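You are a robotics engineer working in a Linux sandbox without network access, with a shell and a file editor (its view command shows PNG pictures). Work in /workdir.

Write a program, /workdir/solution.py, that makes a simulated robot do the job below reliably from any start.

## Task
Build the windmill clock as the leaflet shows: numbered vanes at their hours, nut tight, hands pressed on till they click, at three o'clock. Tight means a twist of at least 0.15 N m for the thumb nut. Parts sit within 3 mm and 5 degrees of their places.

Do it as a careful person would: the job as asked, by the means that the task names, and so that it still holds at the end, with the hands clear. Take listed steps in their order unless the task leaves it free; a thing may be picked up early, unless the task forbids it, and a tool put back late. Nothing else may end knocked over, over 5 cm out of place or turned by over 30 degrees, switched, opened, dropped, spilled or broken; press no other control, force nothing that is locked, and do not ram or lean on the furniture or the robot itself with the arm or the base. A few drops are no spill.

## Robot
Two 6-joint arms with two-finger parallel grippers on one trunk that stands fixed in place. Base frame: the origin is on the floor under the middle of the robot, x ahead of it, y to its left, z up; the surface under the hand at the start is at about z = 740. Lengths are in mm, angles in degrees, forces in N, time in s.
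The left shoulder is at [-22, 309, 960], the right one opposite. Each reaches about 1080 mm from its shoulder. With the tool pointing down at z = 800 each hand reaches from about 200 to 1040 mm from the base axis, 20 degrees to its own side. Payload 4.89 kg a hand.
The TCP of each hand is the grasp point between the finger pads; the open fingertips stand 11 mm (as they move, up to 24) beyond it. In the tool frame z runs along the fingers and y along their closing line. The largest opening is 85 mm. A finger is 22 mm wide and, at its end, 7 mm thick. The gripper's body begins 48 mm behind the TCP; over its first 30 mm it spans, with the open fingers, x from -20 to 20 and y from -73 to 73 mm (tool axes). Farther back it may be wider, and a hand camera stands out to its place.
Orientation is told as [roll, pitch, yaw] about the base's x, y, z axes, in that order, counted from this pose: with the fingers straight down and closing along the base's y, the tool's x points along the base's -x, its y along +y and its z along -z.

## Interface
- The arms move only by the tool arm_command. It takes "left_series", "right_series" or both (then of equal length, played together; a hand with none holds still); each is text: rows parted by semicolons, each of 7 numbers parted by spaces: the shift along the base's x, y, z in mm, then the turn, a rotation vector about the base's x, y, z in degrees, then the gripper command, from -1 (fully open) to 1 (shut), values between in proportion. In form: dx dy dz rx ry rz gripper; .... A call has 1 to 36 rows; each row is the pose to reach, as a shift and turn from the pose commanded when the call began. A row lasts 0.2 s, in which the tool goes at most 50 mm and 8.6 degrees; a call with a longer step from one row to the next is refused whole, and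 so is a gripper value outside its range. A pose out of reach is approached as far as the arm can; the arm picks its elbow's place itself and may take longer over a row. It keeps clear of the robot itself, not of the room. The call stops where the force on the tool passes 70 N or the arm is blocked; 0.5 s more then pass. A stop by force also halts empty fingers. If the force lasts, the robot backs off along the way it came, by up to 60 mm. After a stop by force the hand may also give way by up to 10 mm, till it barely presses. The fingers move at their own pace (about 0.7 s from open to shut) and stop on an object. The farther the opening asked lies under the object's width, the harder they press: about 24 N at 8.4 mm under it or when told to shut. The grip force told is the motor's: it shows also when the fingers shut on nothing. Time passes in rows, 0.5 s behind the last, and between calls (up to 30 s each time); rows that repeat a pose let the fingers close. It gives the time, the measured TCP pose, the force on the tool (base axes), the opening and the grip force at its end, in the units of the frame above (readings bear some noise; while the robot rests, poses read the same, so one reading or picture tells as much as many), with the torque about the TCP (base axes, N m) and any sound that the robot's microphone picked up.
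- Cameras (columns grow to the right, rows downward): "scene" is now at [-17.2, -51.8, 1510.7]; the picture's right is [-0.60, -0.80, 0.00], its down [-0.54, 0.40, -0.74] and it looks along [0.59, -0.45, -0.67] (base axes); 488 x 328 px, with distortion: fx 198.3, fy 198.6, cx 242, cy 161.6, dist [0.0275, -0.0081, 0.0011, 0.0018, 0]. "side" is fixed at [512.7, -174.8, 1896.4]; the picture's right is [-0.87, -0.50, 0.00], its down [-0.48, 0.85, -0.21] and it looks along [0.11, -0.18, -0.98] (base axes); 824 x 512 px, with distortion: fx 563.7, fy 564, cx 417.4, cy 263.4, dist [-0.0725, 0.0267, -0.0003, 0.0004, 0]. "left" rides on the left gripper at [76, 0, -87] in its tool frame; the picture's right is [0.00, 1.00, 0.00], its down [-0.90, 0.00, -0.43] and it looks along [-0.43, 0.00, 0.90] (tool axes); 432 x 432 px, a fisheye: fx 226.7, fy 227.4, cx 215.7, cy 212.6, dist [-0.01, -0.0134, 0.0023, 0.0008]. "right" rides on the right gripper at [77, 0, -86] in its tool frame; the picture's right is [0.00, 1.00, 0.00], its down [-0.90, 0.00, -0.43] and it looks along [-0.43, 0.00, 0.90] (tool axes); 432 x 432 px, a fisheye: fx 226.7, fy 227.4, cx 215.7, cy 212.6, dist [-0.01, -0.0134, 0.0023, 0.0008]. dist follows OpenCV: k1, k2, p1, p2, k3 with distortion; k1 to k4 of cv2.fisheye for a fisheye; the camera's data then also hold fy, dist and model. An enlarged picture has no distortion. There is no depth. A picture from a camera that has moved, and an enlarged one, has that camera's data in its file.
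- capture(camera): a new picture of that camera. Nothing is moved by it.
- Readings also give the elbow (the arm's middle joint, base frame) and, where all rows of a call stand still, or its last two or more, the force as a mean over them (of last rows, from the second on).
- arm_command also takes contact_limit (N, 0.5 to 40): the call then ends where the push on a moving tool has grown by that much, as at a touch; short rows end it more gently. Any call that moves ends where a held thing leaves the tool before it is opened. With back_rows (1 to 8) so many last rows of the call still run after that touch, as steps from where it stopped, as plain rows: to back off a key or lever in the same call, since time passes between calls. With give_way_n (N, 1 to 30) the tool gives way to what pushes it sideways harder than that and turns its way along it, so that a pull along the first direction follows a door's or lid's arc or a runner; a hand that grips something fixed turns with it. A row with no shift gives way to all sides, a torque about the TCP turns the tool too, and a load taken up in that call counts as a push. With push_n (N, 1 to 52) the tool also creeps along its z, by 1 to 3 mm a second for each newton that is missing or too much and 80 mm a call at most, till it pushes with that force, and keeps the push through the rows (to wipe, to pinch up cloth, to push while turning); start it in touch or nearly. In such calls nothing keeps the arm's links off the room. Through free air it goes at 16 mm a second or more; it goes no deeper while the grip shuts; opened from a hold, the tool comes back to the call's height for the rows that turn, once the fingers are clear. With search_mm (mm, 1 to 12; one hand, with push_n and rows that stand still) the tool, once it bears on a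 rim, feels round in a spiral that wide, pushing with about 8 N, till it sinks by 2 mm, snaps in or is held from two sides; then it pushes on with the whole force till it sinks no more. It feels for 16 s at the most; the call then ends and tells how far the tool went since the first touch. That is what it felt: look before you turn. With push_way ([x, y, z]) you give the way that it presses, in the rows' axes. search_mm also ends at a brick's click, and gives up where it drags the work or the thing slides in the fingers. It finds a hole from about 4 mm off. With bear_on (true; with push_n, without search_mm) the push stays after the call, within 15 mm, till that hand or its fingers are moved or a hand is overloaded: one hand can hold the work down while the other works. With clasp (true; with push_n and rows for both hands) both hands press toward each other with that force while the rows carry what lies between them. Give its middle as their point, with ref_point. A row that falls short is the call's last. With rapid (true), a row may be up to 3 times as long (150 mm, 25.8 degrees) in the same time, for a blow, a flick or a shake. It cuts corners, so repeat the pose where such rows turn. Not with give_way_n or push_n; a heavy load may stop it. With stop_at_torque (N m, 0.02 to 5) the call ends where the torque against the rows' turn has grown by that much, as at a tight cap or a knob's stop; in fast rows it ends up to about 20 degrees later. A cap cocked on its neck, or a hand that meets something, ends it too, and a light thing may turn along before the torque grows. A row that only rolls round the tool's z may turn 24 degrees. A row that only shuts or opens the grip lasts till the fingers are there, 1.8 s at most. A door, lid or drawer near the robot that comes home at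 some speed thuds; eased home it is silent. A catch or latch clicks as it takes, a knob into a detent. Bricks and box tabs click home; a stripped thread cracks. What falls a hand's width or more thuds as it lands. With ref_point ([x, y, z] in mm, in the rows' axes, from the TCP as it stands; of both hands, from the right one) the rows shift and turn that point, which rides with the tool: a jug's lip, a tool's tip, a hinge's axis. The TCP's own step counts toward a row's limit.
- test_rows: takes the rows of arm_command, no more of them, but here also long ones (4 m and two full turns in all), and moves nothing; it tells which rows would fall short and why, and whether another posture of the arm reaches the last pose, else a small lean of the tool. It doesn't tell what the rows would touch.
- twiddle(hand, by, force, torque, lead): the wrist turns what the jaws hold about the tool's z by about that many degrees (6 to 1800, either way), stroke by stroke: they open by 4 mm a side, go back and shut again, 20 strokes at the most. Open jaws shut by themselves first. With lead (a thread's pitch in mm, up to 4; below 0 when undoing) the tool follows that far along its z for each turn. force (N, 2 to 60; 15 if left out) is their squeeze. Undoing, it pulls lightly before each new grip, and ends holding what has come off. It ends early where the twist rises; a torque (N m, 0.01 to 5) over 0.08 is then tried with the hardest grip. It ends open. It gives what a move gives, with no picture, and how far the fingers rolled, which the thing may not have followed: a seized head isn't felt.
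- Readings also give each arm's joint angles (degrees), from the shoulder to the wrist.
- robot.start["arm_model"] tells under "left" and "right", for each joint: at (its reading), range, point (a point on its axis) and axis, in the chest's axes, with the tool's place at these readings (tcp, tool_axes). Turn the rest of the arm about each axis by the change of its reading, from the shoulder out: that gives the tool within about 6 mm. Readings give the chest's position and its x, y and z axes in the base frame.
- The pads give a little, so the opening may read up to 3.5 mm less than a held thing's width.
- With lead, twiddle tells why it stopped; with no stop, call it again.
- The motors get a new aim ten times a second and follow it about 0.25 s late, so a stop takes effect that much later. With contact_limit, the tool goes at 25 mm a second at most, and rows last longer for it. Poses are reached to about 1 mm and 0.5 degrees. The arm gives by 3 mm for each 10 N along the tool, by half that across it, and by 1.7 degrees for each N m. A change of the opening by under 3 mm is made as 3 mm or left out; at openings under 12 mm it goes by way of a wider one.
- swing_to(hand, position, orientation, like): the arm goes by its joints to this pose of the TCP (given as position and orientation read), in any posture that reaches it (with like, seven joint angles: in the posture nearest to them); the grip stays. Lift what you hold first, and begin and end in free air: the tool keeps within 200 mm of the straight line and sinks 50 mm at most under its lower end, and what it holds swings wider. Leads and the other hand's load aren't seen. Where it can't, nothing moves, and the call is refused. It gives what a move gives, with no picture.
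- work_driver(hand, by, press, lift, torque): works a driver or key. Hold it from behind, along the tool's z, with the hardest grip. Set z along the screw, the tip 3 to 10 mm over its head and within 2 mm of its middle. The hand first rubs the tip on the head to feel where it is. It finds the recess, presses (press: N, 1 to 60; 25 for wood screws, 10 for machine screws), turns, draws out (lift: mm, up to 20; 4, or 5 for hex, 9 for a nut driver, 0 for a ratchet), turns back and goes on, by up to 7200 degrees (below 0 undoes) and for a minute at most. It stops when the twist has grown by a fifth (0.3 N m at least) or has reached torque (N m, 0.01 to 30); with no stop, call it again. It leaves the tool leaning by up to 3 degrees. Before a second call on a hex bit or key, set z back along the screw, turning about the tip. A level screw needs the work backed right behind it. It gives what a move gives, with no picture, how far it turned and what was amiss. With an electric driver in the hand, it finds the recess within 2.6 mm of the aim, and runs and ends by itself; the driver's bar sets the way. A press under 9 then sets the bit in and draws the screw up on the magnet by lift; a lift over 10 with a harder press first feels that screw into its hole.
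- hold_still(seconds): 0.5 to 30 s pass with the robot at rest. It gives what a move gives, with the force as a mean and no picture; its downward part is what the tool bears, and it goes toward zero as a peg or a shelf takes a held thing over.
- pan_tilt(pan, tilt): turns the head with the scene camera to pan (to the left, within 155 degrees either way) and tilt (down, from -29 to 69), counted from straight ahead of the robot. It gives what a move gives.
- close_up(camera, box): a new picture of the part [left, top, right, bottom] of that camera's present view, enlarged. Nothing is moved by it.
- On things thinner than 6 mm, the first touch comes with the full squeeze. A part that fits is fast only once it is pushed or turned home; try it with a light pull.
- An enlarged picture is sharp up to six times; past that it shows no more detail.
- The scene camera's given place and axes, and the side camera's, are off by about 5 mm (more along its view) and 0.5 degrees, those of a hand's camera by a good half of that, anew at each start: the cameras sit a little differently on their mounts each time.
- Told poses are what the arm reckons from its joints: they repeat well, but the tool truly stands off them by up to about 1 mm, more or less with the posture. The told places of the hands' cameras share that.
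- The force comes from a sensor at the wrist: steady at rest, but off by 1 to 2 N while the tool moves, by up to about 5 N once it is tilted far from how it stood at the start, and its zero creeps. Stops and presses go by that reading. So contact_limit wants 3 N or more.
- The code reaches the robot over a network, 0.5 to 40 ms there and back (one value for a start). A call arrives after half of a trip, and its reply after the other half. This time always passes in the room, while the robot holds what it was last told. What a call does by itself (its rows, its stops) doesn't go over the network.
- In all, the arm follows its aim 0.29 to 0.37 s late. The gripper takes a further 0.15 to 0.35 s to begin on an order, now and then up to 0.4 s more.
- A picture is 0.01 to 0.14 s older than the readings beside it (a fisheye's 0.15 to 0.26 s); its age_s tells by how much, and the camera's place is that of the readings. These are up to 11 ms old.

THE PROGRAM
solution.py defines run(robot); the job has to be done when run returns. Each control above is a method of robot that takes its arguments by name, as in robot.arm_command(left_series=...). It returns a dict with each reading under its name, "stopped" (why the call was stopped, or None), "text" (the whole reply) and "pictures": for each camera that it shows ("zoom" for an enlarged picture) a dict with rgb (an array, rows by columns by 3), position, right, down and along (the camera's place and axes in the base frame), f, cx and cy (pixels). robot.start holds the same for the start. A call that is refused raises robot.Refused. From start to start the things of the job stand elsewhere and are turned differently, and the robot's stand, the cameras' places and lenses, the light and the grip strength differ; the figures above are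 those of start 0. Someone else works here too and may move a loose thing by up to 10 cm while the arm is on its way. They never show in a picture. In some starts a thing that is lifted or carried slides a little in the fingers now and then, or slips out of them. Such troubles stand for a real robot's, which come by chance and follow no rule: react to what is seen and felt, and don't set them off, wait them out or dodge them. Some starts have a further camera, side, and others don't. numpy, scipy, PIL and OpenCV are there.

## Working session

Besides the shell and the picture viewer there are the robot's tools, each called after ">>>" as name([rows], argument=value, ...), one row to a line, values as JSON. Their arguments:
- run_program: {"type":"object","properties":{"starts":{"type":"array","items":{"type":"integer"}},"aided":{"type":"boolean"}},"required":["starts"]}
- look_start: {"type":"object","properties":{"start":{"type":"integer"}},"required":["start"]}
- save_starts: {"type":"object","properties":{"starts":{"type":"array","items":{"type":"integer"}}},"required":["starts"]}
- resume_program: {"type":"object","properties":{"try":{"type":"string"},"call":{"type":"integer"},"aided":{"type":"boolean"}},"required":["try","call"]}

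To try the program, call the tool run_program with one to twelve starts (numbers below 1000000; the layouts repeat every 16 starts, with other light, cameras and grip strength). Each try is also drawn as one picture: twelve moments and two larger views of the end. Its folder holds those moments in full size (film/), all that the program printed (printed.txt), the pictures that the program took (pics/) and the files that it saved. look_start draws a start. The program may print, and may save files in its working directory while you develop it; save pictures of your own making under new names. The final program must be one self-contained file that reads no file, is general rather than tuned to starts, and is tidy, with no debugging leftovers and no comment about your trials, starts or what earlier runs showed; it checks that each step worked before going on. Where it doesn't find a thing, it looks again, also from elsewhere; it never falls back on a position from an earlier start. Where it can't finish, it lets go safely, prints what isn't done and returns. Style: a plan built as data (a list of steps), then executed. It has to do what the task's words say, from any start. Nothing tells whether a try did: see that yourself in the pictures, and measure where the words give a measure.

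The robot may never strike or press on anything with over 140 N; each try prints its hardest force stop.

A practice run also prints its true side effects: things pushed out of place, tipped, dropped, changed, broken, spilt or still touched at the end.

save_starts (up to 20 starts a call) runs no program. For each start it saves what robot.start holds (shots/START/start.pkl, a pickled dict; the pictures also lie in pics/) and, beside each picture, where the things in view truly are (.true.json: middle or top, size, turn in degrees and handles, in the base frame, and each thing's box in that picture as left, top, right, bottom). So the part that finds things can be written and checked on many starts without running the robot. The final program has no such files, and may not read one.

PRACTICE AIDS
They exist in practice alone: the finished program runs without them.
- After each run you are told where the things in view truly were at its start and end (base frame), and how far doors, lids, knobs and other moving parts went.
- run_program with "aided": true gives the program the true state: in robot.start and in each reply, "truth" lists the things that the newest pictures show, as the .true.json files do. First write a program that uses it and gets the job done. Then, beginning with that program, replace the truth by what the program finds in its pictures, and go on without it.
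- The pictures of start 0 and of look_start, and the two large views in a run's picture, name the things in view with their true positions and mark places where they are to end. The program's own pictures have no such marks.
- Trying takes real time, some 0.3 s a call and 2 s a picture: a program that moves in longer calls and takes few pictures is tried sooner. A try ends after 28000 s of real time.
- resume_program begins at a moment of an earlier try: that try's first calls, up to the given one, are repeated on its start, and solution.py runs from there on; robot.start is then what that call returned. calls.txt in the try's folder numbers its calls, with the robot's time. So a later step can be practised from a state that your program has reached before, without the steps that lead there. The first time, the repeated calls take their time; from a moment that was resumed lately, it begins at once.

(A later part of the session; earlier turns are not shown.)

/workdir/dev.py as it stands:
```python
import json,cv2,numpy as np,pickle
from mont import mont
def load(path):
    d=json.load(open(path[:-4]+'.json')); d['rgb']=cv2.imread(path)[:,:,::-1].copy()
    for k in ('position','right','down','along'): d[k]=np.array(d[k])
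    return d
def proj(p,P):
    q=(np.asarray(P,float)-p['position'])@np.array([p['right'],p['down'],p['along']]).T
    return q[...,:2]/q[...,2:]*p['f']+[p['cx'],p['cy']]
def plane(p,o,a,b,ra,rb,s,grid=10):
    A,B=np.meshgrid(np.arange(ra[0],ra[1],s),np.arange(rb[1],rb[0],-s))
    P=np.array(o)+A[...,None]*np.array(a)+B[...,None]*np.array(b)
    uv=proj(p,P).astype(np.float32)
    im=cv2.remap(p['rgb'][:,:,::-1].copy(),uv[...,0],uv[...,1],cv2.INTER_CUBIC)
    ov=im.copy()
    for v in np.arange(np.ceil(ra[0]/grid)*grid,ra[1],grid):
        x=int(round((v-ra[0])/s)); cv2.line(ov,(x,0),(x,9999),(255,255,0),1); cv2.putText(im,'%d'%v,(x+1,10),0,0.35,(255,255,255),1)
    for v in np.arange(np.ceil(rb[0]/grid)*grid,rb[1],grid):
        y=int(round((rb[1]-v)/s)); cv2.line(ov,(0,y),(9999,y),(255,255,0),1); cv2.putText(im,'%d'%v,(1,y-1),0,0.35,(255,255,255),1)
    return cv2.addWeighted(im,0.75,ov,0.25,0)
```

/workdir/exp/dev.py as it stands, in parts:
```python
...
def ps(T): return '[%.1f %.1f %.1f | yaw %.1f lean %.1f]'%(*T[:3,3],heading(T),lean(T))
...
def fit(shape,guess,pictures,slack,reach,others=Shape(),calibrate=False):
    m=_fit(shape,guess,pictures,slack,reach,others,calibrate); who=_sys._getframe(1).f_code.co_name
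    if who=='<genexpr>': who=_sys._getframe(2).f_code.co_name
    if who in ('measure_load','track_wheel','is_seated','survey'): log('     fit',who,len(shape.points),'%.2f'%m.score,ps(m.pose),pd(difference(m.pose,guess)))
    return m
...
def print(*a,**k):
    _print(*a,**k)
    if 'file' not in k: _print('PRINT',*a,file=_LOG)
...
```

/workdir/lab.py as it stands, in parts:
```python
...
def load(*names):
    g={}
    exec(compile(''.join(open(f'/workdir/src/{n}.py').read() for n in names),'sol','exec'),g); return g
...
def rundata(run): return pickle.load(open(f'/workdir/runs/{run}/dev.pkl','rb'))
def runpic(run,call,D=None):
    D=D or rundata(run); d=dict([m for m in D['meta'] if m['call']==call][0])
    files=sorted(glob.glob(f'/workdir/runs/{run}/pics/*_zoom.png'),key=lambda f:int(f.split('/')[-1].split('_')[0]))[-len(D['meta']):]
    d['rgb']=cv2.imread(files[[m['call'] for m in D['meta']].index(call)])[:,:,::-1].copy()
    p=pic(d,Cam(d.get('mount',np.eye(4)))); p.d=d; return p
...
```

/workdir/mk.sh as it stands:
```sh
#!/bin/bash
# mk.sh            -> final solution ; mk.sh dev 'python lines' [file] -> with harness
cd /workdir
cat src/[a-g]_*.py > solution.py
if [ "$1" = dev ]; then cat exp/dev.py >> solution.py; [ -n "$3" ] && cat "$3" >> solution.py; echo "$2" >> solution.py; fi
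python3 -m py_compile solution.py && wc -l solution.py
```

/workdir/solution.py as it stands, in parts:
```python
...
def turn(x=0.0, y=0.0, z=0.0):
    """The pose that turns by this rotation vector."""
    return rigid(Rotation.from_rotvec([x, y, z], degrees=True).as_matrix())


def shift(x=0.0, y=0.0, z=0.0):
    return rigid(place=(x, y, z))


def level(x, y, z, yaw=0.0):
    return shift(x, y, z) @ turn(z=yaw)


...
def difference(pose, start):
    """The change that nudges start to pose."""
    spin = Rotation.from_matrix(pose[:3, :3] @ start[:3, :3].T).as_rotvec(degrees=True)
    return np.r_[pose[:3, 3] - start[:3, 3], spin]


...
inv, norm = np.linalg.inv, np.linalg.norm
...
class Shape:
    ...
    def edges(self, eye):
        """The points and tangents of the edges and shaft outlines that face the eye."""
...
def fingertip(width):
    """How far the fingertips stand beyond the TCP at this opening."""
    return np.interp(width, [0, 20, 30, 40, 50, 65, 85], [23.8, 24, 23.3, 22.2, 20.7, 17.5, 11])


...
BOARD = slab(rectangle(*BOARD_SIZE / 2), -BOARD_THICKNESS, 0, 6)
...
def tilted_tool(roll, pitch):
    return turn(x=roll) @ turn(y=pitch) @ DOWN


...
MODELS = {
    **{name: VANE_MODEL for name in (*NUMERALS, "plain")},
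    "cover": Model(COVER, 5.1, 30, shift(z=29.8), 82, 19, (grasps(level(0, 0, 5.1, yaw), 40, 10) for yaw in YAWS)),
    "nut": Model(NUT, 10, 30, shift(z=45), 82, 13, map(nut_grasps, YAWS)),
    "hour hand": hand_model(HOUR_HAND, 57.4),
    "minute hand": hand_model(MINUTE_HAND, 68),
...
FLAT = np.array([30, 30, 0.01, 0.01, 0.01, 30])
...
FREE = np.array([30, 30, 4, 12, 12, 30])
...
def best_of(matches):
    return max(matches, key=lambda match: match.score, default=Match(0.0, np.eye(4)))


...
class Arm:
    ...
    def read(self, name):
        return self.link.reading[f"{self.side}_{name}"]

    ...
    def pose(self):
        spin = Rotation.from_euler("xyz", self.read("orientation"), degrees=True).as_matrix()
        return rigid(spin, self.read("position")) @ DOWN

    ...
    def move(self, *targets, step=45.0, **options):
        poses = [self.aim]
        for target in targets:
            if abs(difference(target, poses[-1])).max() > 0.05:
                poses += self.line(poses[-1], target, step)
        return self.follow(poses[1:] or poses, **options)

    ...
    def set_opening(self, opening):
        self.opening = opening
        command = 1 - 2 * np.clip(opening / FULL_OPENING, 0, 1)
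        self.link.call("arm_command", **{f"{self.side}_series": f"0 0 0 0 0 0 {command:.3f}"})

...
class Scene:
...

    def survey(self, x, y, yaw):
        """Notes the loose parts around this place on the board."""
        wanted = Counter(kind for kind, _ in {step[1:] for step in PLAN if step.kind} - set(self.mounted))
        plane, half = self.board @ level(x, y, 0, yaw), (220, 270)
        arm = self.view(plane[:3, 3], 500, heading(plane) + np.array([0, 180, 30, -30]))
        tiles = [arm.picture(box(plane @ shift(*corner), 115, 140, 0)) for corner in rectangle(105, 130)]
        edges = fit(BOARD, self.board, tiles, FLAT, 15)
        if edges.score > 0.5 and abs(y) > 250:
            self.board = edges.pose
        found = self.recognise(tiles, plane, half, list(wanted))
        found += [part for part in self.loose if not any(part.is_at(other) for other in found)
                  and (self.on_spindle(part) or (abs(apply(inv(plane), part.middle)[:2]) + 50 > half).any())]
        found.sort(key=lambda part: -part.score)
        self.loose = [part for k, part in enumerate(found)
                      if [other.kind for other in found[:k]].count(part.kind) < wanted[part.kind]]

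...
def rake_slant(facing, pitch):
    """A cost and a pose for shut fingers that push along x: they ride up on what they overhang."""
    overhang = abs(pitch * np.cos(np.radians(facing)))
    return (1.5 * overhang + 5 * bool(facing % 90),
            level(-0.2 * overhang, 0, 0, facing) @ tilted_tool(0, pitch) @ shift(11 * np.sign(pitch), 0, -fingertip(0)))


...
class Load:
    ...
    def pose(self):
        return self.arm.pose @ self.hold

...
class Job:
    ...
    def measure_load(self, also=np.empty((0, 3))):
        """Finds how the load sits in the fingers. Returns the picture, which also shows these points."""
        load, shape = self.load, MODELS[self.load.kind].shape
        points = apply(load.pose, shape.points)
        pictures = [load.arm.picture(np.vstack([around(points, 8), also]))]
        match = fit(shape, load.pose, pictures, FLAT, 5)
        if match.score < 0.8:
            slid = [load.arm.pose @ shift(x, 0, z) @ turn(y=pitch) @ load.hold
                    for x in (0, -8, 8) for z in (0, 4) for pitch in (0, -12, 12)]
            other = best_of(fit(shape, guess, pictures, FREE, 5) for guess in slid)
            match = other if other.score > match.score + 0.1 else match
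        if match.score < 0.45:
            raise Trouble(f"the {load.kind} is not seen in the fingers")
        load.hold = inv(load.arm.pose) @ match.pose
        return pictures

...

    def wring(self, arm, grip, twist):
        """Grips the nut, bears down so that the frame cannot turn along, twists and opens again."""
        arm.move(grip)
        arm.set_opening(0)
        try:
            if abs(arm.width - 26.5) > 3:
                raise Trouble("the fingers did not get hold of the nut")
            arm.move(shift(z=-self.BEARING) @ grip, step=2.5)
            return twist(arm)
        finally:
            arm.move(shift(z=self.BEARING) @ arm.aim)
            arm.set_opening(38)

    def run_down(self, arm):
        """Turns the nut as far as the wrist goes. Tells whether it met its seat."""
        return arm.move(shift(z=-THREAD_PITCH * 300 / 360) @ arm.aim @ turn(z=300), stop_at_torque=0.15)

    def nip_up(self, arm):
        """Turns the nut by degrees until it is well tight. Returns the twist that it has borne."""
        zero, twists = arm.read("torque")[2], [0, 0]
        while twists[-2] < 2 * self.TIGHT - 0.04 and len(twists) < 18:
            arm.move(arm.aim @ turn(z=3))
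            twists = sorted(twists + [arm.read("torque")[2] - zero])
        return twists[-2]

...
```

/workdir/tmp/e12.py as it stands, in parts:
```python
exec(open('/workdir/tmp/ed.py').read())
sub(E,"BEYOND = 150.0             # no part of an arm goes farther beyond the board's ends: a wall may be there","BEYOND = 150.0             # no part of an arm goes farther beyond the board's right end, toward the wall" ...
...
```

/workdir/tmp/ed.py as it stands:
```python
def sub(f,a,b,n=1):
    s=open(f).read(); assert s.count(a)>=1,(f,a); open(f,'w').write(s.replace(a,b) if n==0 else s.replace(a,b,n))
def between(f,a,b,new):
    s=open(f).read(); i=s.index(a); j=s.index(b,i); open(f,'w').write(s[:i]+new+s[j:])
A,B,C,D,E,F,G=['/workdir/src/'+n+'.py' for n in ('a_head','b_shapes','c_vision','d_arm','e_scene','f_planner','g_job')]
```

```bash
cd /workdir && cat > tmp/e13.py <<'EOF'
exec(open('/workdir/tmp/ed.py').read())
sub(E,'''        edges = fit(BOARD, self.board, tiles, FLAT, 15)
        if edges.score > 0.5 and abs(y) > 250:
            self.board = edges.pose
        found = self.recognise''','''        self.track_board(tiles)
        found = self.recognise''')
sub(E,'''    def survey(self, x, y, yaw):''','''    def track_board(self, pictures):
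        """Takes the board's pose anew, unless the pictures leave it open where along its length they lie."""
        matches = [fit(BOARD, self.board @ shift(y=y), pictures, FLAT, 15) for y in (0, -20, 20, -40, 40)]
        best = best_of(matches)
        rival = best_of(match for match in matches if norm((match.pose - best.pose)[:3, 3]) > 4)
        if best.score > max(rival.score + 0.06, 0.6):
            self.board = best.pose

    def survey(self, x, y, yaw):''')
sub(G,'''            other = best_of(fit(shape, guess, pictures, FREE, 5) for guess in slid)
''','''            slid += [load.pose @ turn(z=yaw) for yaw in (-15, -10, -5, 5, 10, 15)]
            other = best_of(fit(shape, guess, pictures, FREE, 5) for guess in slid)
''')
sub(G,'''    def wring(self, arm, grip, twist):
        """Grips the nut, bears down so that the frame cannot turn along, twists and opens again."""
        arm.move(grip)
        arm.set_opening(0)
''','''    def wring(self, arm, grip, twist):
        """Grips the nut, bears down so that the frame cannot turn along, twists and opens again."""
        arm.move(grip)
        unloaded = arm.read("torque")[2]
        arm.set_opening(0)
''')
sub(G,'return twist(arm)','return twist(arm, unloaded)')
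sub(G,'def run_down(self, arm):','def run_down(self, arm, _):')
sub(G,'def nip_up(self, arm):','def nip_up(self, arm, unloaded):')
sub(G,'''        zero, twists = arm.read("torque")[2], [0, 0]
''','''        twists = [0, 0]
''')
sub(G,'arm.read("torque")[2] - zero]','arm.read("torque")[2] - unloaded]')
sub(F,'''    return (1.5 * overhang + 5 * bool(facing % 90),
            level(-0.2 * overhang, 0, 0, facing) @ tilted_tool(0, pitch) @ shift(11 * np.sign(pitch), 0, -fingertip(0)))
''','''    tips = level(-0.2 * overhang, 0, 0, facing) @ tilted_tool(0, pitch)
    return 1.5 * overhang + 5 * bool(facing % 90), tips @ shift(11 * np.sign(pitch), 0, -fingertip(0))
''')
EOF
python3 tmp/e13.py && sed -i "s/'is_seated','survey')/'is_seated','track_board')/" exp/dev.py && ./mk.sh && awk 'length>120{print FILENAME": "FNR}' solution.py
cat > tmp/q10.py <<'EOF'
from lab import *
R='044_start128'; D=rundata(R)
p=runpic(R,503,D); d=p.d; pose=d['tool']@d['load'][1]; shape=MODELS[d['load'][0]].shape
for yaw in (-15,-10,-5,5,10,15):
    m=fit(shape,pose@turn(z=yaw),[p],FREE,5); print(yaw,round(m.score,2),ps(m.pose),difference(m.pose,pose).round(1))
    m=fit(shape,pose@turn(z=yaw),[p],FLAT,5); print('  flat',round(m.score,2),ps(m.pose),difference(m.pose,pose).round(1))
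EOF
python3 < tmp/q10.py
```

```text
1791 solution.py
-15 0.35 [650.6 -458.8 829.1 | yaw -61.8 lean 1.2] [ -1.7   2.2  -2.4   0.6   0.7 -16.2]
  flat 0.33 [651.9 -460.1 831.5 | yaw -62.2 lean 0.4] [ -0.4   0.8  -0.   -0.    0.1 -16.6]
-10 0.26 [651.8 -459.8 830.8 | yaw -55.6 lean 2.2] [ -0.5   1.1  -0.8  -0.8  -2.2 -10. ]
  flat 0.25 [652.0 -460.1 831.5 | yaw -55.8 lean 0.4] [ -0.3   0.8  -0.   -0.    0.1 -10.2]
-5 0.77 [651.4 -459.7 830.5 | yaw -49.2 lean 0.5] [-0.9  1.2 -1.  -0.8  0.1 -3.5]
  flat 0.75 [651.8 -460.1 831.5 | yaw -49.2 lean 0.4] [-0.5  0.9 -0.  -0.   0.  -3.5]
5 0.3 [653.4 -454.7 827.4 | yaw -43.6 lean 25.7] [  1.1   6.3  -4.2  13.9 -21.5   3.1]
  flat 0.31 [655.1 -456.9 831.5 | yaw -43.2 lean 0.4] [ 2.9  4.1  0.   0.  -0.   2.4]
10 0.27 [650.6 -458.3 828.7 | yaw -36.7 lean 2.6] [-1.7  2.6 -2.8  1.7 -1.7  9. ]
  flat 0.3 [652.0 -460.0 831.5 | yaw -36.4 lean 0.4] [-0.3  0.9 -0.   0.  -0.1  9.3]
15 0.32 [649.4 -457.8 827.5 | yaw -30.7 lean 4.1] [-2.9  3.1 -4.   1.6  3.5 15. ]
  flat 0.3 [651.9 -460.1 831.5 | yaw -30.4 lean 0.4] [-0.4  0.9 -0.   0.  -0.1 15.2]
```

```bash
cd /workdir && python3 - <<'EOF'
exec(open('/workdir/tmp/ed.py').read())
sub(G,"for yaw in (-15, -10, -5, 5, 10, 15)]","for yaw in range(-12, 13, 3) if yaw]")
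EOF
./mk.sh dev ''
```

```text
1903 solution.py
```

>>> run_program(starts=[139,145,149,151,152,154,156,157,158,155,147,144])

```text
start 139: the program ran to its end; ended at 708 s after 435 calls; force stops 0; side effects: none; picture: runs/045_start139/film.png
truly, at the start (base frame, mm): plain vane middle [700.0, -230.0, 753.0], turned -90.0 degrees; plain vane middle [700.0, 200.0, 753.0], turned -90.0 degrees; number three vane middle [860.0, 266.0, 754.0], turned 90.0 degrees; plain vane middle [700.0, -362.0, 753.0], turned -90.0 degrees; plain vane middle [700.0, 266.0, 753.0], turned 90.0 degrees; number six vane middle [700.0, -296.0, 754.0], turned 90.0 degrees; plain vane middle [680.0, 442.0, 752.0], turned 91.0 degrees; plain vane middle [860.0, 200.0, 753.0], turned -90.0 degrees; number nine vane middle [700.0, 332.0, 754.0], turned -90.0 degrees; plain vane middle [860.0, 332.0, 753.0], turned -90.0 degrees; plain vane middle [952.0, 410.0, 753.0], turned 84.0 degrees; hub cover middle [870.0, -265.0, 757.0], turned -90.0 degrees; thumb nut middle [714.0, -457.0, 754.0], turned 116.0 degrees; hour hand middle [838.0, -365.0, 754.0], turned 0.0 degrees; minute hand middle [849.0, -492.0, 745.0], turned -99.0 degrees
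truly, at the end (base frame, mm): plain vane middle [864.0, -62.0, 773.0], turned -120.0 degrees; plain vane middle [830.0, -96.0, 773.0], turned -151.0 degrees; number three vane middle [784.0, -107.0, 774.0], turned 180.0 degrees; plain vane middle [738.0, -94.0, 773.0], turned 150.0 degrees; plain vane middle [704.0, -60.0, 773.0], turned 120.0 degrees; number six vane middle [692.0, -14.0, 774.0], turned 89.0 degrees; plain vane middle [865.0, 30.0, 773.0], turned -61.0 degrees; plain vane middle [739.0, 65.0, 773.0], turned 30.0 degrees; number nine vane middle [785.0, 77.0, 774.0], turned 0.0 degrees; plain vane middle [831.0, 64.0, 773.0], turned -30.0 degrees; plain vane middle [705.0, 32.0, 773.0], turned 59.0 degrees; hub cover middle [784.0, -15.0, 786.0], turned -85.0 degrees; thumb nut middle [784.0, -15.0, 799.0], turned 98.0 degrees; hour hand middle [784.0, -48.0, 811.0], turned -90.0 degrees; minute hand middle [834.0, -15.0, 822.0], turned -90.0 degrees
The nut is tight: it bore 0.26 N m.
reached step 22 of 22 calls 435 t 708.0 real 1501

start 145: the program ran to its end; ended at 785 s after 496 calls; force stops 0; side effects: none; picture: runs/045_start145/film.png
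truly, at the start (base frame, mm): plain vane middle [750.0, -230.0, 753.0], turned -90.0 degrees; plain vane middle [750.0, 200.0, 753.0], turned -90.0 degrees; number three vane middle [910.0, 266.0, 754.0], turned 90.0 degrees; plain vane middle [750.0, -362.0, 753.0], turned -90.0 degrees; plain vane middle [750.0, 266.0, 753.0], turned 90.0 degrees; number six vane middle [750.0, -296.0, 754.0], turned 90.0 degrees; plain vane middle [721.0, 425.0, 753.0], turned -110.0 degrees; plain vane middle [910.0, 200.0, 753.0], turned -90.0 degrees; number nine vane middle [750.0, 332.0, 754.0], turned -90.0 degrees; plain vane middle [910.0, 332.0, 753.0], turned -90.0 degrees; plain vane middle [888.0, 433.0, 753.0], turned 113.0 degrees; hub cover middle [939.0, -259.0, 757.0], turned 12.0 degrees; thumb nut middle [783.0, -476.0, 750.0], turned -110.0 degrees; hour hand middle [888.0, -365.0, 754.0], turned 0.0 degrees; minute hand middle [905.0, -420.0, 754.0], turned -90.0 degrees; clock frame middle [852.0, -15.0, 787.0], turned -90.0 degrees
truly, at the end (base frame, mm): plain vane middle [917.0, -61.0, 773.0], turned -120.0 degrees; plain vane middle [792.0, -95.0, 773.0], turned 150.0 degrees; number three vane middle [838.0, -107.0, 774.0], turned 180.0 degrees; plain vane middle [884.0, -95.0, 773.0], turned -150.0 degrees; plain vane middle [758.0, -61.0, 773.0], turned 120.0 degrees; number six vane middle [746.0, -15.0, 774.0], turned 90.0 degrees; plain vane middle [884.0, 64.0, 773.0], turned -30.0 degrees; plain vane middle [918.0, 31.0, 773.0], turned -60.0 degrees; number nine vane middle [838.0, 77.0, 774.0], turned 0.0 degrees; plain vane middle [792.0, 65.0, 773.0], turned 30.0 degrees; plain vane middle [758.0, 32.0, 773.0], turned 60.0 degrees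; hub cover middle [838.0, -15.0, 786.0], turned 22.0 degrees; thumb nut middle [838.0, -15.0, 799.0], turned 9.0 degrees; hour hand middle [838.0, -47.0, 811.0], turned -90.0 degrees; minute hand middle [887.0, -14.0, 822.0], turned -89.0 degrees
The nut is tight: it bore 0.25 N m.
reached step 22 of 22 calls 496 t 785.0 real 1752

start 149: the program ran to its end; ended at 787 s after 479 calls; force stops 0; side effects: none; picture: runs/045_start149/film.png
truly, at the start (base frame, mm): plain vane middle [750.0, -180.0, 753.0], turned -90.0 degrees; plain vane middle [750.0, 250.0, 753.0], turned -90.0 degrees; number three vane middle [910.0, 316.0, 754.0], turned 90.0 degrees; plain vane middle [750.0, -312.0, 753.0], turned -90.0 degrees; plain vane middle [750.0, 316.0, 753.0], turned 90.0 degrees; number six vane middle [750.0, -246.0, 754.0], turned 90.0 degrees; plain vane middle [689.0, 483.0, 754.0], turned -6.0 degrees; plain vane middle [910.0, 250.0, 753.0], turned -90.0 degrees; number nine vane middle [750.0, 382.0, 754.0], turned -90.0 degrees; plain vane middle [910.0, 382.0, 753.0], turned -90.0 degrees; plain vane middle [910.0, 448.0, 753.0], turned 90.0 degrees; hub cover middle [920.0, -215.0, 757.0], turned -90.0 degrees; thumb nut middle [726.0, -386.0, 754.0], turned -176.0 degrees; hour hand middle [888.0, -315.0, 754.0], turned 0.0 degrees; minute hand middle [834.0, -452.0, 745.0], turned 108.0 degrees
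truly, at the end (base frame, mm): plain vane middle [916.0, -11.0, 773.0], turned -120.0 degrees; plain vane middle [882.0, -45.0, 773.0], turned -149.0 degrees; number three vane middle [836.0, -57.0, 774.0], turned 180.0 degrees; plain vane middle [916.0, 81.0, 773.0], turned -60.0 degrees; plain vane middle [756.0, -11.0, 773.0], turned 120.0 degrees; number six vane middle [744.0, 35.0, 774.0], turned 90.0 degrees; plain vane middle [882.0, 115.0, 773.0], turned -30.0 degrees; plain vane middle [789.0, -45.0, 773.0], turned 150.0 degrees; number nine vane middle [836.0, 128.0, 774.0], turned 0.0 degrees; plain vane middle [790.0, 115.0, 773.0], turned 31.0 degrees; plain vane middle [756.0, 81.0, 773.0], turned 60.0 degrees; hub cover middle [836.0, 35.0, 786.0], turned -56.0 degrees; thumb nut middle [836.0, 35.0, 799.0], turned 160.0 degrees; hour hand middle [836.0, 3.0, 811.0], turned -90.0 degrees; minute hand middle [886.0, 36.0, 822.0], turned -89.0 degrees
The nut is tight: it bore 0.27 N m.
reached step 22 of 22 calls 479 t 786.6 real 1645

start 151: the program ran to its end; ended at 847 s after 531 calls; force stops 0; side effects: none; picture: runs/045_start151/film.png
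truly, at the start (base frame, mm): plain vane middle [750.0, -230.0, 753.0], turned -90.0 degrees; plain vane middle [750.0, 200.0, 753.0], turned -90.0 degrees; number three vane middle [910.0, 266.0, 754.0], turned 90.0 degrees; plain vane middle [750.0, -362.0, 753.0], turned -90.0 degrees; plain vane middle [750.0, 266.0, 753.0], turned 90.0 degrees; number six vane middle [750.0, -296.0, 754.0], turned 90.0 degrees; plain vane middle [727.0, 458.0, 751.0], turned 139.0 degrees; plain vane middle [910.0, 200.0, 753.0], turned -90.0 degrees; number nine vane middle [750.0, 332.0, 754.0], turned -90.0 degrees; plain vane middle [910.0, 332.0, 753.0], turned -90.0 degrees; plain vane middle [922.0, 400.0, 753.0], turned 89.0 degrees; hub cover middle [931.0, -476.0, 755.0], turned 41.0 degrees; thumb nut middle [765.0, -495.0, 745.0], turned -94.0 degrees; hour hand middle [888.0, -365.0, 754.0], turned 0.0 degrees; minute hand middle [771.0, -425.0, 754.0], turned 83.0 degrees; clock frame middle [852.0, -15.0, 787.0], turned -90.0 degrees
truly, at the end (base frame, mm): plain vane middle [914.0, -62.0, 773.0], turned -120.0 degrees; plain vane middle [789.0, -96.0, 773.0], turned 150.0 degrees; number three vane middle [835.0, -108.0, 774.0], turned -180.0 degrees; plain vane middle [881.0, -96.0, 773.0], turned -150.0 degrees; plain vane middle [755.0, 30.0, 773.0], turned 60.0 degrees; number six vane middle [743.0, -16.0, 774.0], turned 90.0 degrees; plain vane middle [914.0, 30.0, 773.0], turned -60.0 degrees; plain vane middle [756.0, -62.0, 773.0], turned 120.0 degrees; number nine vane middle [835.0, 76.0, 774.0], turned 0.0 degrees; plain vane middle [789.0, 63.0, 773.0], turned 30.0 degrees; plain vane middle [881.0, 64.0, 773.0], turned -30.0 degrees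; hub cover middle [835.0, -16.0, 786.0], turned 52.0 degrees; thumb nut middle [835.0, -16.0, 799.0], turned -114.0 degrees; hour hand middle [835.0, -49.0, 811.0], turned -90.0 degrees; minute hand middle [885.0, -16.0, 822.0], turned -90.0 degrees
set cover (cover at 12): the cover slipped or met something on its way
The nut is tight: it bore 0.28 N m.
press hand (hour hand at 3): the hour hand slipped or met something on its way
reached step 22 of 22 calls 531 t 847.2 real 1855

start 152: the program ran to its end; ended at 1188 s after 712 calls; force stops 0; side effects: none; picture: runs/045_start152/film.png
truly, at the start (base frame, mm): plain vane middle [750.0, -230.0, 753.0], turned -90.0 degrees; plain vane middle [750.0, 200.0, 753.0], turned -90.0 degrees; number three vane middle [910.0, 266.0, 754.0], turned 90.0 degrees; plain vane middle [750.0, -362.0, 753.0], turned -90.0 degrees; plain vane middle [750.0, 266.0, 753.0], turned 90.0 degrees; number six vane middle [750.0, -296.0, 754.0], turned 90.0 degrees; plain vane middle [706.0, 432.0, 753.0], turned 138.0 degrees; plain vane middle [910.0, 200.0, 753.0], turned -90.0 degrees; number nine vane middle [750.0, 332.0, 754.0], turned -90.0 degrees; plain vane middle [910.0, 332.0, 753.0], turned -90.0 degrees; plain vane middle [895.0, 436.0, 753.0], turned 173.0 degrees; hub cover middle [920.0, -265.0, 757.0], turned -90.0 degrees; thumb nut middle [734.0, -495.0, 745.0], turned -132.0 degrees; hour hand middle [888.0, -365.0, 754.0], turned 0.0 degrees; minute hand middle [890.0, -468.0, 754.0], turned -41.0 degrees; clock frame middle [852.0, -15.0, 787.0], turned -90.0 degrees
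truly, at the end (base frame, mm): plain vane middle [915.0, -61.0, 773.0], turned -120.0 degrees; plain vane middle [789.0, -95.0, 773.0], turned 150.0 degrees; number three vane middle [836.0, -107.0, 774.0], turned 180.0 degrees; plain vane middle [882.0, -95.0, 773.0], turned -150.0 degrees; plain vane middle [756.0, 31.0, 773.0], turned 60.0 degrees; number six vane middle [744.0, -15.0, 774.0], turned 90.0 degrees; plain vane middle [916.0, 31.0, 773.0], turned -60.0 degrees; plain vane middle [756.0, -61.0, 773.0], turned 119.0 degrees; number nine vane middle [837.0, 76.0, 774.0], turned 0.0 degrees; plain vane middle [790.0, 64.0, 773.0], turned 30.0 degrees; plain vane middle [882.0, 64.0, 773.0], turned -30.0 degrees; hub cover middle [836.0, -15.0, 786.0], turned 111.0 degrees; thumb nut middle [836.0, -15.0, 799.0], turned -140.0 degrees; hour hand middle [836.0, -48.0, 811.0], turned -90.0 degrees; minute hand middle [886.0, -15.0, 822.0], turned -89.0 degrees
set cover (cover at 12): the cover slipped or met something on its way
set cover (cover at 12): not on their seats: plain at 2
set vane (plain at 2): no plain is to be seen
set vane (plain at 2): not on their seats: III at 3
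The nut is tight: it bore 0.29 N m.
reached step 22 of 22 calls 712 t 1187.5 real 2222

start 154: the program ran to its end; ended at 432 s after 284 calls; force stops 0; side effects: clock nut is still touched; picture: runs/045_start154/film.png
truly, at the start (base frame, mm): plain vane middle [439.0, -551.0, 753.0], turned -135.0 degrees; plain vane middle [743.0, -247.0, 753.0], turned -135.0 degrees; number three vane middle [902.0, -314.0, 754.0], turned 45.0 degrees; plain vane middle [345.0, -645.0, 753.0], turned -135.0 degrees; plain vane middle [789.0, -201.0, 753.0], turned 45.0 degrees; number six vane middle [392.0, -598.0, 754.0], turned 45.0 degrees; plain vane middle [895.0, -58.0, 752.0], turned 64.0 degrees; plain vane middle [856.0, -360.0, 753.0], turned -135.0 degrees; number nine vane middle [836.0, -154.0, 754.0], turned -135.0 degrees; plain vane middle [949.0, -267.0, 753.0], turned -135.0 degrees; plain vane middle [974.0, -144.0, 753.0], turned -40.0 degrees; hub cover middle [534.0, -696.0, 757.0], turned -135.0 degrees; thumb nut middle [251.0, -702.0, 752.0], turned -14.0 degrees; hour hand middle [440.0, -744.0, 754.0], turned -45.0 degrees; minute hand middle [415.0, -781.0, 754.0], turned 45.0 degrees
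truly, at the end (base frame, mm): plain vane middle [675.0, -547.0, 773.0], turned -165.0 degrees; plain vane middle [562.0, -483.0, 773.0], turned 105.0 degrees; number three vane middle [586.0, -524.0, 774.0], turned 135.0 degrees; plain vane middle [674.0, -369.0, 773.0], turned -15.0 degrees; plain vane middle [562.0, -435.0, 773.0], turned 75.0 degrees; number six vane middle [586.0, -393.0, 774.0], turned 45.0 degrees; plain vane middle [740.0, -435.0, 773.0], turned -75.0 degrees; plain vane middle [627.0, -548.0, 773.0], turned 165.0 degrees; number nine vane middle [716.0, -393.0, 774.0], turned -45.0 degrees; plain vane middle [626.0, -370.0, 773.0], turned 15.0 degrees; plain vane middle [740.0, -482.0, 773.0], turned -105.0 degrees; hub cover middle [651.0, -459.0, 786.0], turned -111.0 degrees; thumb nut middle [440.0, -358.0, 1005.0], turned 105.0 degrees; hour hand middle [440.0, -744.0, 754.0], turned -45.0 degrees; minute hand middle [415.0, -781.0, 754.0], turned 45.0 degrees; clock frame middle [663.0, -471.0, 787.0], turned -135.0 degrees
start nut (nut at 12): arm_command was refused: row 1 steps farther than a row can; nothing moved
start nut (nut at 12): arm_command was refused: row 1 steps farther than a row can; nothing moved
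start nut (nut at 12): arm_command was refused: row 1 steps farther than a row can; nothing moved
start nut (nut at 12): arm_command was refused: row 1 steps farther than a row can; nothing moved
start nut (nut at 12): arm_command was refused: row 1 steps farther than a row can; nothing moved
start nut (nut at 12): arm_command was refused: row 1 steps farther than a row can; nothing moved
start nut (nut at 12): arm_command was refused: row 1 steps farther than a row can; nothing moved
withdrawing: arm_command was refused: row 1 steps farther than a row can; nothing moved
reached step 15 of 22 calls 276 t 431.6 real 757

start 156: the program ran to its end; ended at 759 s after 482 calls; force stops 0; side effects: none; picture: runs/045_start156/film.png
truly, at the start (base frame, mm): plain vane middle [700.0, -180.0, 753.0], turned -90.0 degrees; plain vane middle [700.0, 250.0, 753.0], turned -90.0 degrees; number three vane middle [860.0, 316.0, 754.0], turned 90.0 degrees; plain vane middle [700.0, -312.0, 753.0], turned -90.0 degrees; plain vane middle [700.0, 316.0, 753.0], turned 90.0 degrees; number six vane middle [700.0, -246.0, 754.0], turned 90.0 degrees; plain vane middle [714.0, 461.0, 753.0], turned 74.0 degrees; plain vane middle [860.0, 250.0, 753.0], turned -90.0 degrees; number nine vane middle [700.0, 382.0, 754.0], turned -90.0 degrees; plain vane middle [860.0, 382.0, 753.0], turned -90.0 degrees; plain vane middle [860.0, 448.0, 753.0], turned 90.0 degrees; hub cover middle [881.0, -230.0, 757.0], turned -88.0 degrees; thumb nut middle [733.0, -367.0, 754.0], turned 114.0 degrees; hour hand middle [814.0, -348.0, 754.0], turned -44.0 degrees; minute hand middle [792.0, -446.0, 745.0], turned -95.0 degrees; clock frame middle [802.0, 35.0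, 787.0], turned -90.0 degrees
truly, at the end (base frame, mm): plain vane middle [833.0, -44.0, 773.0], turned -150.0 degrees; plain vane middle [740.0, -44.0, 773.0], turned 150.0 degrees; number three vane middle [786.0, -56.0, 774.0], turned 179.0 degrees; plain vane middle [867.0, 82.0, 773.0], turned -60.0 degrees; plain vane middle [706.0, -10.0, 773.0], turned 120.0 degrees; number six vane middle [694.0, 36.0, 774.0], turned 90.0 degrees; plain vane middle [707.0, 83.0, 773.0], turned 60.0 degrees; plain vane middle [866.0, -10.0, 773.0], turned -120.0 degrees; number nine vane middle [787.0, 128.0, 774.0], turned 0.0 degrees; plain vane middle [741.0, 116.0, 773.0], turned 30.0 degrees; plain vane middle [833.0, 116.0, 773.0], turned -30.0 degrees; hub cover middle [786.0, 37.0, 786.0], turned -97.0 degrees; thumb nut middle [787.0, 36.0, 799.0], turned 99.0 degrees; hour hand middle [786.0, 4.0, 811.0], turned -90.0 degrees; minute hand middle [836.0, 36.0, 822.0], turned -90.0 degrees
set vane (plain at 11): the plain slipped or met something on its way
The nut is tight: it bore 0.27 N m.
reached step 22 of 22 calls 482 t 759.0 real 1577

start 157: the program ran to its end; ended at 790 s after 479 calls; force stops 0; side effects: none; picture: runs/045_start157/film.png
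truly, at the start (base frame, mm): plain vane middle [800.0, -180.0, 753.0], turned -90.0 degrees; plain vane middle [800.0, 250.0, 753.0], turned -90.0 degrees; number three vane middle [960.0, 316.0, 754.0], turned 90.0 degrees; plain vane middle [800.0, -312.0, 753.0], turned -90.0 degrees; plain vane middle [800.0, 316.0, 753.0], turned 90.0 degrees; number six vane middle [800.0, -246.0, 754.0], turned 90.0 degrees; plain vane middle [786.0, 482.0, 753.0], turned -87.0 degrees; plain vane middle [960.0, 250.0, 753.0], turned -90.0 degrees; number nine vane middle [800.0, 382.0, 754.0], turned -90.0 degrees; plain vane middle [960.0, 382.0, 753.0], turned -90.0 degrees; plain vane middle [960.0, 448.0, 753.0], turned 90.0 degrees; hub cover middle [959.0, -215.0, 757.0], turned -89.0 degrees; thumb nut middle [812.0, -401.0, 754.0], turned 47.0 degrees; hour hand middle [938.0, -315.0, 754.0], turned 0.0 degrees; minute hand middle [965.0, -434.0, 754.0], turned 151.0 degrees
truly, at the end (base frame, mm): plain vane middle [929.0, -47.0, 773.0], turned -150.0 degrees; plain vane middle [963.0, -13.0, 773.0], turned -121.0 degrees; number three vane middle [883.0, -58.0, 774.0], turned 180.0 degrees; plain vane middle [837.0, -45.0, 773.0], turned 149.0 degrees; plain vane middle [803.0, -12.0, 773.0], turned 120.0 degrees; number six vane middle [791.0, 34.0, 774.0], turned 90.0 degrees; plain vane middle [838.0, 114.0, 773.0], turned 30.0 degrees; plain vane middle [930.0, 113.0, 773.0], turned -30.0 degrees; number nine vane middle [884.0, 126.0, 774.0], turned 0.0 degrees; plain vane middle [964.0, 79.0, 773.0], turned -60.0 degrees; plain vane middle [804.0, 80.0, 773.0], turned 60.0 degrees; hub cover middle [883.0, 33.0, 786.0], turned -104.0 degrees;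 thumb nut middle [883.0, 33.0, 799.0], turned 40.0 degrees; hour hand middle [883.0, 1.0, 811.0], turned -91.0 degrees; minute hand middle [933.0, 33.0, 822.0], turned -90.0 degrees; door middle [100.0, -622.0, 999.0], turned to 0.0 degrees (shut 0.0, open 100.0)
truly, parts that move: door turns from 0 (shut) to 100 (open) degrees: 0 at the start, 0 to 0 on the way, 0 at the end
The nut is tight: it bore 0.28 N m.
reached step 22 of 22 calls 479 t 790.4 real 1818

start 158: the program ran to its end; ended at 730 s after 462 calls; force stops 0; side effects: none; picture: runs/045_start158/film.png
truly, at the start (base frame, mm): plain vane middle [800.0, -230.0, 753.0], turned -90.0 degrees; plain vane middle [800.0, 200.0, 753.0], turned -90.0 degrees; number three vane middle [960.0, 266.0, 754.0], turned 90.0 degrees; plain vane middle [800.0, -362.0, 753.0], turned -90.0 degrees; plain vane middle [800.0, 266.0, 753.0], turned 90.0 degrees; number six vane middle [800.0, -296.0, 754.0], turned 90.0 degrees; plain vane middle [788.0, 443.0, 752.0], turned 122.0 degrees; plain vane middle [960.0, 200.0, 753.0], turned -90.0 degrees; number nine vane middle [800.0, 332.0, 754.0], turned -90.0 degrees; plain vane middle [960.0, 332.0, 753.0], turned -90.0 degrees; plain vane middle [959.0, 438.0, 753.0], turned 105.0 degrees; hub cover middle [970.0, -265.0, 757.0], turned -90.0 degrees; thumb nut middle [789.0, -451.0, 754.0], turned -30.0 degrees; hour hand middle [938.0, -365.0, 754.0], turned 0.0 degrees; minute hand middle [884.0, -417.0, 754.0], turned 94.0 degrees
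truly, at the end (base frame, mm): plain vane middle [964.0, -62.0, 773.0], turned -120.0 degrees; plain vane middle [839.0, -95.0, 773.0], turned 150.0 degrees; number three vane middle [884.0, -108.0, 774.0], turned -180.0 degrees; plain vane middle [930.0, -95.0, 773.0], turned -150.0 degrees; plain vane middle [805.0, -61.0, 773.0], turned 120.0 degrees; number six vane middle [793.0, -15.0, 774.0], turned 90.0 degrees; plain vane middle [965.0, 31.0, 773.0], turned -60.0 degrees; plain vane middle [931.0, 64.0, 773.0], turned -30.0 degrees; number nine vane middle [885.0, 77.0, 774.0], turned 0.0 degrees; plain vane middle [839.0, 64.0, 773.0], turned 31.0 degrees; plain vane middle [805.0, 31.0, 773.0], turned 60.0 degrees; hub cover middle [885.0, -15.0, 786.0], turned -65.0 degrees; thumb nut middle [885.0, -15.0, 799.0], turned -51.0 degrees; hour hand middle [885.0, -48.0, 811.0], turned -90.0 degrees; minute hand middle [934.0, -15.0, 822.0], turned -90.0 degrees
The nut is tight: it bore 0.30 N m.
reached step 22 of 22 calls 462 t 730.2 real 1609

start 155: the program ran to its end; ended at 732 s after 465 calls; force stops 0; side effects: none; picture: runs/045_start155/film.png
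truly, at the start (base frame, mm): plain vane middle [700.0, -230.0, 753.0], turned -90.0 degrees; plain vane middle [700.0, 200.0, 753.0], turned -90.0 degrees; number three vane middle [860.0, 266.0, 754.0], turned 90.0 degrees; plain vane middle [700.0, -362.0, 753.0], turned -90.0 degrees; plain vane middle [700.0, 266.0, 753.0], turned 90.0 degrees; number six vane middle [700.0, -296.0, 754.0], turned 90.0 degrees; plain vane middle [680.0, 442.0, 752.0], turned 91.0 degrees; plain vane middle [860.0, 200.0, 753.0], turned -90.0 degrees; number nine vane middle [700.0, 332.0, 754.0], turned -90.0 degrees; plain vane middle [860.0, 332.0, 753.0], turned -90.0 degrees; plain vane middle [952.0, 410.0, 753.0], turned 84.0 degrees; hub cover middle [870.0, -265.0, 757.0], turned -90.0 degrees; thumb nut middle [714.0, -457.0, 754.0], turned 116.0 degrees; hour hand middle [838.0, -365.0, 754.0], turned 0.0 degrees; minute hand middle [849.0, -492.0, 745.0], turned -99.0 degrees; clock frame middle [802.0, -15.0, 787.0], turned -90.0 degrees
truly, at the end (base frame, mm): plain vane middle [833.0, -92.0, 773.0], turned -150.0 degrees; plain vane middle [866.0, -58.0, 773.0], turned -120.0 degrees; number three vane middle [786.0, -104.0, 774.0], turned 180.0 degrees; plain vane middle [741.0, -91.0, 773.0], turned 150.0 degrees; plain vane middle [707.0, -57.0, 773.0], turned 120.0 degrees; number six vane middle [695.0, -12.0, 774.0], turned 90.0 degrees; plain vane middle [867.0, 34.0, 773.0], turned -60.0 degrees; plain vane middle [741.0, 68.0, 773.0], turned 30.0 degrees; number nine vane middle [787.0, 80.0, 774.0], turned 0.0 degrees; plain vane middle [833.0, 68.0, 773.0], turned -30.0 degrees; plain vane middle [707.0, 35.0, 773.0], turned 60.0 degrees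; hub cover middle [787.0, -12.0, 786.0], turned -70.0 degrees; thumb nut middle [787.0, -12.0, 799.0], turned 100.0 degrees; hour hand middle [787.0, -45.0, 811.0], turned -90.0 degrees; minute hand middle [837.0, -12.0, 822.0], turned -90.0 degrees
The nut is tight: it bore 0.26 N m.
reached step 22 of 22 calls 465 t 732.3 real 1623

start 147: the program ran to its end; ended at 790 s after 507 calls; force stops 0; side effects: none; picture: runs/045_start147/film.png
truly, at the start (base frame, mm): plain vane middle [750.0, -230.0, 753.0], turned -90.0 degrees; plain vane middle [750.0, 200.0, 753.0], turned -90.0 degrees; number three vane middle [910.0, 266.0, 754.0], turned 90.0 degrees; plain vane middle [750.0, -362.0, 753.0], turned -90.0 degrees; plain vane middle [750.0, 266.0, 753.0], turned 90.0 degrees; number six vane middle [750.0, -296.0, 754.0], turned 90.0 degrees; plain vane middle [738.0, 439.0, 753.0], turned -123.0 degrees; plain vane middle [910.0, 200.0, 753.0], turned -90.0 degrees; number nine vane middle [750.0, 332.0, 754.0], turned -90.0 degrees; plain vane middle [910.0, 332.0, 753.0], turned -90.0 degrees; plain vane middle [910.0, 398.0, 753.0], turned 90.0 degrees; hub cover middle [920.0, -265.0, 757.0], turned -90.0 degrees; thumb nut middle [745.0, -430.0, 754.0], turned -90.0 degrees; hour hand middle [888.0, -365.0, 754.0], turned 0.0 degrees; minute hand middle [904.0, -449.0, 754.0], turned -91.0 degrees; clock frame middle [852.0, -15.0, 787.0], turned -90.0 degrees
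truly, at the end (base frame, mm): plain vane middle [913.0, -61.0, 773.0], turned -120.0 degrees; plain vane middle [788.0, -95.0, 773.0], turned 151.0 degrees; number three vane middle [834.0, -107.0, 774.0], turned -180.0 degrees; plain vane middle [880.0, -94.0, 773.0], turned -150.0 degrees; plain vane middle [753.0, 31.0, 773.0], turned 61.0 degrees; number six vane middle [741.0, -15.0, 774.0], turned 90.0 degrees; plain vane middle [879.0, 65.0, 773.0], turned -29.0 degrees; plain vane middle [753.0, -61.0, 773.0], turned 121.0 degrees; number nine vane middle [833.0, 77.0, 774.0], turned 1.0 degrees; plain vane middle [913.0, 32.0, 773.0], turned -60.0 degrees; plain vane middle [787.0, 65.0, 773.0], turned 31.0 degrees; hub cover middle [833.0, -15.0, 786.0], turned -62.0 degrees; thumb nut middle [833.0, -15.0, 799.0], turned -111.0 degrees; hour hand middle [834.0, -47.0, 811.0], turned -89.0 degrees; minute hand middle [883.0, -14.0, 822.0], turned -89.0 degrees
set vane (plain at 8): the plain slipped or met something on its way
The nut is tight: it bore 0.28 N m.
reached step 22 of 22 calls 507 t 789.7 real 1630

start 144: the program ran to its end; ended at 760 s after 465 calls; force stops 0; side effects: none; picture: runs/045_start144/film.png
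truly, at the start (base frame, mm): plain vane middle [439.0, -551.0, 753.0], turned -135.0 degrees; plain vane middle [743.0, -247.0, 753.0], turned -135.0 degrees; number three vane middle [902.0, -314.0, 754.0], turned 45.0 degrees; plain vane middle [345.0, -645.0, 753.0], turned -135.0 degrees; plain vane middle [789.0, -201.0, 753.0], turned 45.0 degrees; number six vane middle [392.0, -598.0, 754.0], turned 45.0 degrees; plain vane middle [934.0, -92.0, 753.0], turned 149.0 degrees; plain vane middle [856.0, -360.0, 753.0], turned -135.0 degrees; number nine vane middle [836.0, -154.0, 754.0], turned -135.0 degrees; plain vane middle [949.0, -267.0, 753.0], turned -135.0 degrees; plain vane middle [1027.0, -177.0, 749.0], turned -135.0 degrees; hub cover middle [562.0, -712.0, 757.0], turned 20.0 degrees; thumb nut middle [311.0, -713.0, 754.0], turned 162.0 degrees; hour hand middle [440.0, -744.0, 754.0], turned -45.0 degrees; minute hand middle [351.0, -794.0, 754.0], turned 93.0 degrees; clock frame middle [663.0, -471.0, 787.0], turned -135.0 degrees
truly, at the end (base frame, mm): plain vane middle [676.0, -549.0, 773.0], turned -166.0 degrees; plain vane middle [564.0, -484.0, 773.0], turned 105.0 degrees; number three vane middle [587.0, -525.0, 774.0], turned 135.0 degrees; plain vane middle [677.0, -372.0, 773.0], turned -15.0 degrees; plain vane middle [564.0, -436.0, 773.0], turned 75.0 degrees; number six vane middle [588.0, -395.0, 774.0], turned 45.0 degrees; plain vane middle [742.0, -437.0, 773.0], turned -75.0 degrees; plain vane middle [629.0, -549.0, 773.0], turned 165.0 degrees; number nine vane middle [718.0, -396.0, 774.0], turned -45.0 degrees; plain vane middle [629.0, -372.0, 773.0], turned 15.0 degrees; plain vane middle [741.0, -484.0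, 773.0], turned -105.0 degrees; hub cover middle [653.0, -461.0, 786.0], turned 15.0 degrees; thumb nut middle [653.0, -460.0, 799.0], turned 144.0 degrees; hour hand middle [630.0, -483.0, 811.0], turned -135.0 degrees; minute hand middle [688.0, -495.0, 822.0], turned -135.0 degrees; clock frame middle [665.0, -472.0, 787.0], turned -135.0 degrees
The nut is tight: it bore 0.27 N m.
reached step 22 of 22 calls 465 t 760.0 real 1642
```

```bash
cd /workdir; sed -n '/^STEP 15/,$p' runs/045_start154/log.txt | cut -c1-240 | head -50
```

```text
STEP 15 start nut (nut at 12) call 253
  == choose (('nut', 12), '[253.3 -700.1 748.6 | yaw -41.3 lean 39.6]', 'right', '[-2.5 9.3 27.5 | yaw 105.0 lean 24.0]', 7.199999999999999, 26, 42, np.False_) cpu 0.1
#254 t402/695 arm_ r approach<take  (229.0 -708.1 817.9) (14.2 13.6 -116.6) w 41.6 F (-0.1 -1.1 -0.4) Mz 0.03  
#256 pic right examine<approach
  == examine ('nut', '[253.1 -700.2 749.0 | yaw -38.9 lean 37.8]', np.float64(0.76), '(-0.2 -0.0 0.4 -1.4 1.2 2.2)') cpu 0.2
#257 t404/699 arm_ r take<bring  (236.6 -705.8 798.9) (13.9 12.0 -114.6) w 41.6 F (-0.3 -0.7 -0.3) Mz 0.01  
#258 t406/701 arm_ r take<bring {'contact_limit': 7} (243.7 -704.4 776.0) (13.9 12.0 -114.6) w 41.6 F (0.1 -0.8 -0.4) Mz 0.03  
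#259 t408/705 arm_ r set_opening<take  (243.6 -704.6 776.0) (13.9 12.0 -114.6) w 26.0 F (-0.2 -1.0 -0.3) Mz 0.03  
  == free_spot [421.0 -597.6 749.9 | yaw 14.6 lean 0.0] cpu 0.3
#260 t410/710 arm_ r carry<set_down  (298.5 -643.8 802.8) (15.3 -4.1 -94.5) w 26.0 F (-0.7 -0.4 -0.6) Mz 0.02  
#261 t411/713 arm_ r set_down<bring {'contact_limit': 4} (301.0 -642.8 801.5) (15.0 -4.5 -94.0) w 26.0 F (-0.4 -0.8 -0.4) Mz 0.03  
REFUSED arm_command set_down<bring row 1 steps farther than a row can; nothing moved
PRINT start nut (nut at 12): arm_command was refused: row 1 steps farther than a row can; nothing moved
  == free_spot [463.8 -555.5 749.9 | yaw 14.6 lean 0.0] cpu 0.3
#262 t412/716 arm_ r carry<set_down  (301.0 -642.8 801.5) (15.0 -4.5 -94.0) w 26.0 F (-0.4 -0.6 -0.4) Mz 0.02  
#263 t413/718 arm_ r set_down<free_hand {'contact_limit': 4} (301.0 -642.8 801.5) (15.0 -4.5 -94.0) w 26.0 F (-0.5 -0.8 -0.5) Mz 0.02  
REFUSED arm_command set_down<free_hand row 1 steps farther than a row can; nothing moved
PRINT start nut (nut at 12): arm_command was refused: row 1 steps farther than a row can; nothing moved
  == free_spot [463.8 -555.5 749.9 | yaw 14.6 lean 0.0] cpu 0.3
#264 t414/721 arm_ r carry<set_down  (301.0 -642.8 801.5) (15.0 -4.5 -94.0) w 26.0 F (-0.5 -0.8 -0.4) Mz 0.02  
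#265 t416/724 arm_ r set_down<free_hand {'contact_limit': 4} (301.0 -642.8 801.5) (15.0 -4.5 -94.0) w 26.0 F (-0.5 -0.6 -0.3) Mz 0.02  
REFUSED arm_command set_down<free_hand row 1 steps farther than a row can; nothing moved
PRINT start nut (nut at 12): arm_command was refused: row 1 steps farther than a row can; nothing moved
  == free_spot [463.8 -555.5 749.9 | yaw 14.6 lean 0.0] cpu 0.3
#266 t417/726 arm_ r carry<set_down  (301.0 -642.8 801.5) (15.0 -4.5 -94.0) w 26.0 F (-0.4 -0.6 -0.2) Mz 0.02  
#267 t418/729 arm_ r set_down<free_hand {'contact_limit': 4} (301.0 -642.8 801.5) (15.0 -4.5 -94.0) w 26.0 F (-0.2 -0.6 -0.3) Mz 0.01  
REFUSED arm_command set_down<free_hand row 1 steps farther than a row can; nothing moved
PRINT start nut (nut at 12): arm_command was refused: row 1 steps farther than a row can; nothing moved
  == free_spot [463.8 -555.5 749.9 | yaw 14.6 lean 0.0] cpu 0.3
#268 t419/731 arm_ r carry<set_down  (301.0 -642.8 801.5) (15.0 -4.5 -94.0) w 26.0 F (-0.4 -0.5 -0.3) Mz 0.02  
#269 t420/734 arm_ r set_down<free_hand {'contact_limit': 4} (301.0 -642.8 801.5) (15.0 -4.5 -94.0) w 26.0 F (-0.4 -0.5 -0.5) Mz 0.02  
REFUSED arm_command set_down<free_hand row 1 steps farther than a row can; nothing moved
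PRINT start nut (nut at 12): arm_command was refused: row 1 steps farther than a row can; nothing moved
  == free_spot [463.8 -555.5 749.9 | yaw 14.6 lean 0.0] cpu 0.3
#270 t421/737 arm_ r carry<set_down  (301.0 -642.8 801.5) (15.0 -4.5 -94.0) w 26.0 F (-0.4 -0.5 -0.3) Mz 0.01  
#271 t422/739 arm_ r set_down<free_hand {'contact_limit': 4} (301.0 -642.8 801.5) (15.0 -4.5 -94.0) w 26.0 F (-0.3 -0.6 -0.4) Mz 0.02  
REFUSED arm_command set_down<free_hand row 1 steps farther than a row can; nothing moved
PRINT start nut (nut at 12): arm_command was refused: row 1 steps farther than a row can; nothing moved
  == free_spot [463.8 -555.5 749.9 | yaw 14.6 lean 0.0] cpu 0.3
#272 t424/742 arm_ r carry<set_down  (301.0 -642.8 801.5) (15.0 -4.5 -94.0) w 26.0 F (-0.4 -0.6 -0.4) Mz 0.01  
#273 t425/745 arm_ r set_down<free_hand {'contact_limit': 4} (301.0 -642.8 801.5) (15.0 -4.5 -94.0) w 26.0 F (-0.3 -0.6 -0.4) Mz 0.01  
REFUSED arm_command set_down<free_hand row 1 steps farther than a row can; nothing moved
PRINT start nut (nut at 12): arm_command was refused: row 1 steps farther than a row can; nothing moved
END 15 call 273
  == free_spot [463.8 -555.5 749.9 | yaw 14.6 lean 0.0] cpu 0.3
#274 t426/748 arm_ r carry<set_down  (301.0 -642.8 801.5) (15.0 -4.5 -94.0) w 26.0 F (-0.5 -0.6 -0.3) Mz 0.02  
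#275 t427/751 arm_ r set_down<free_hand {'contact_limit': 4} (301.0 -642.8 801.5) (15.0 -4.5 -94.0) w 26.0 F (-0.4 -0.6 -0.5) Mz 0.01  
REFUSED arm_command set_down<free_hand row 1 steps farther than a row can; nothing moved
PRINT withdrawing: arm_command was refused: row 1 steps farther than a row can; nothing moved
#276 t432/758 arm_ r park<withdraw  (440.3 -357.2 1030.2) (0.2 -0.1 0.5) w 26.0 F (-0.3 -0.7 -1.3) Mz -0.01  
```

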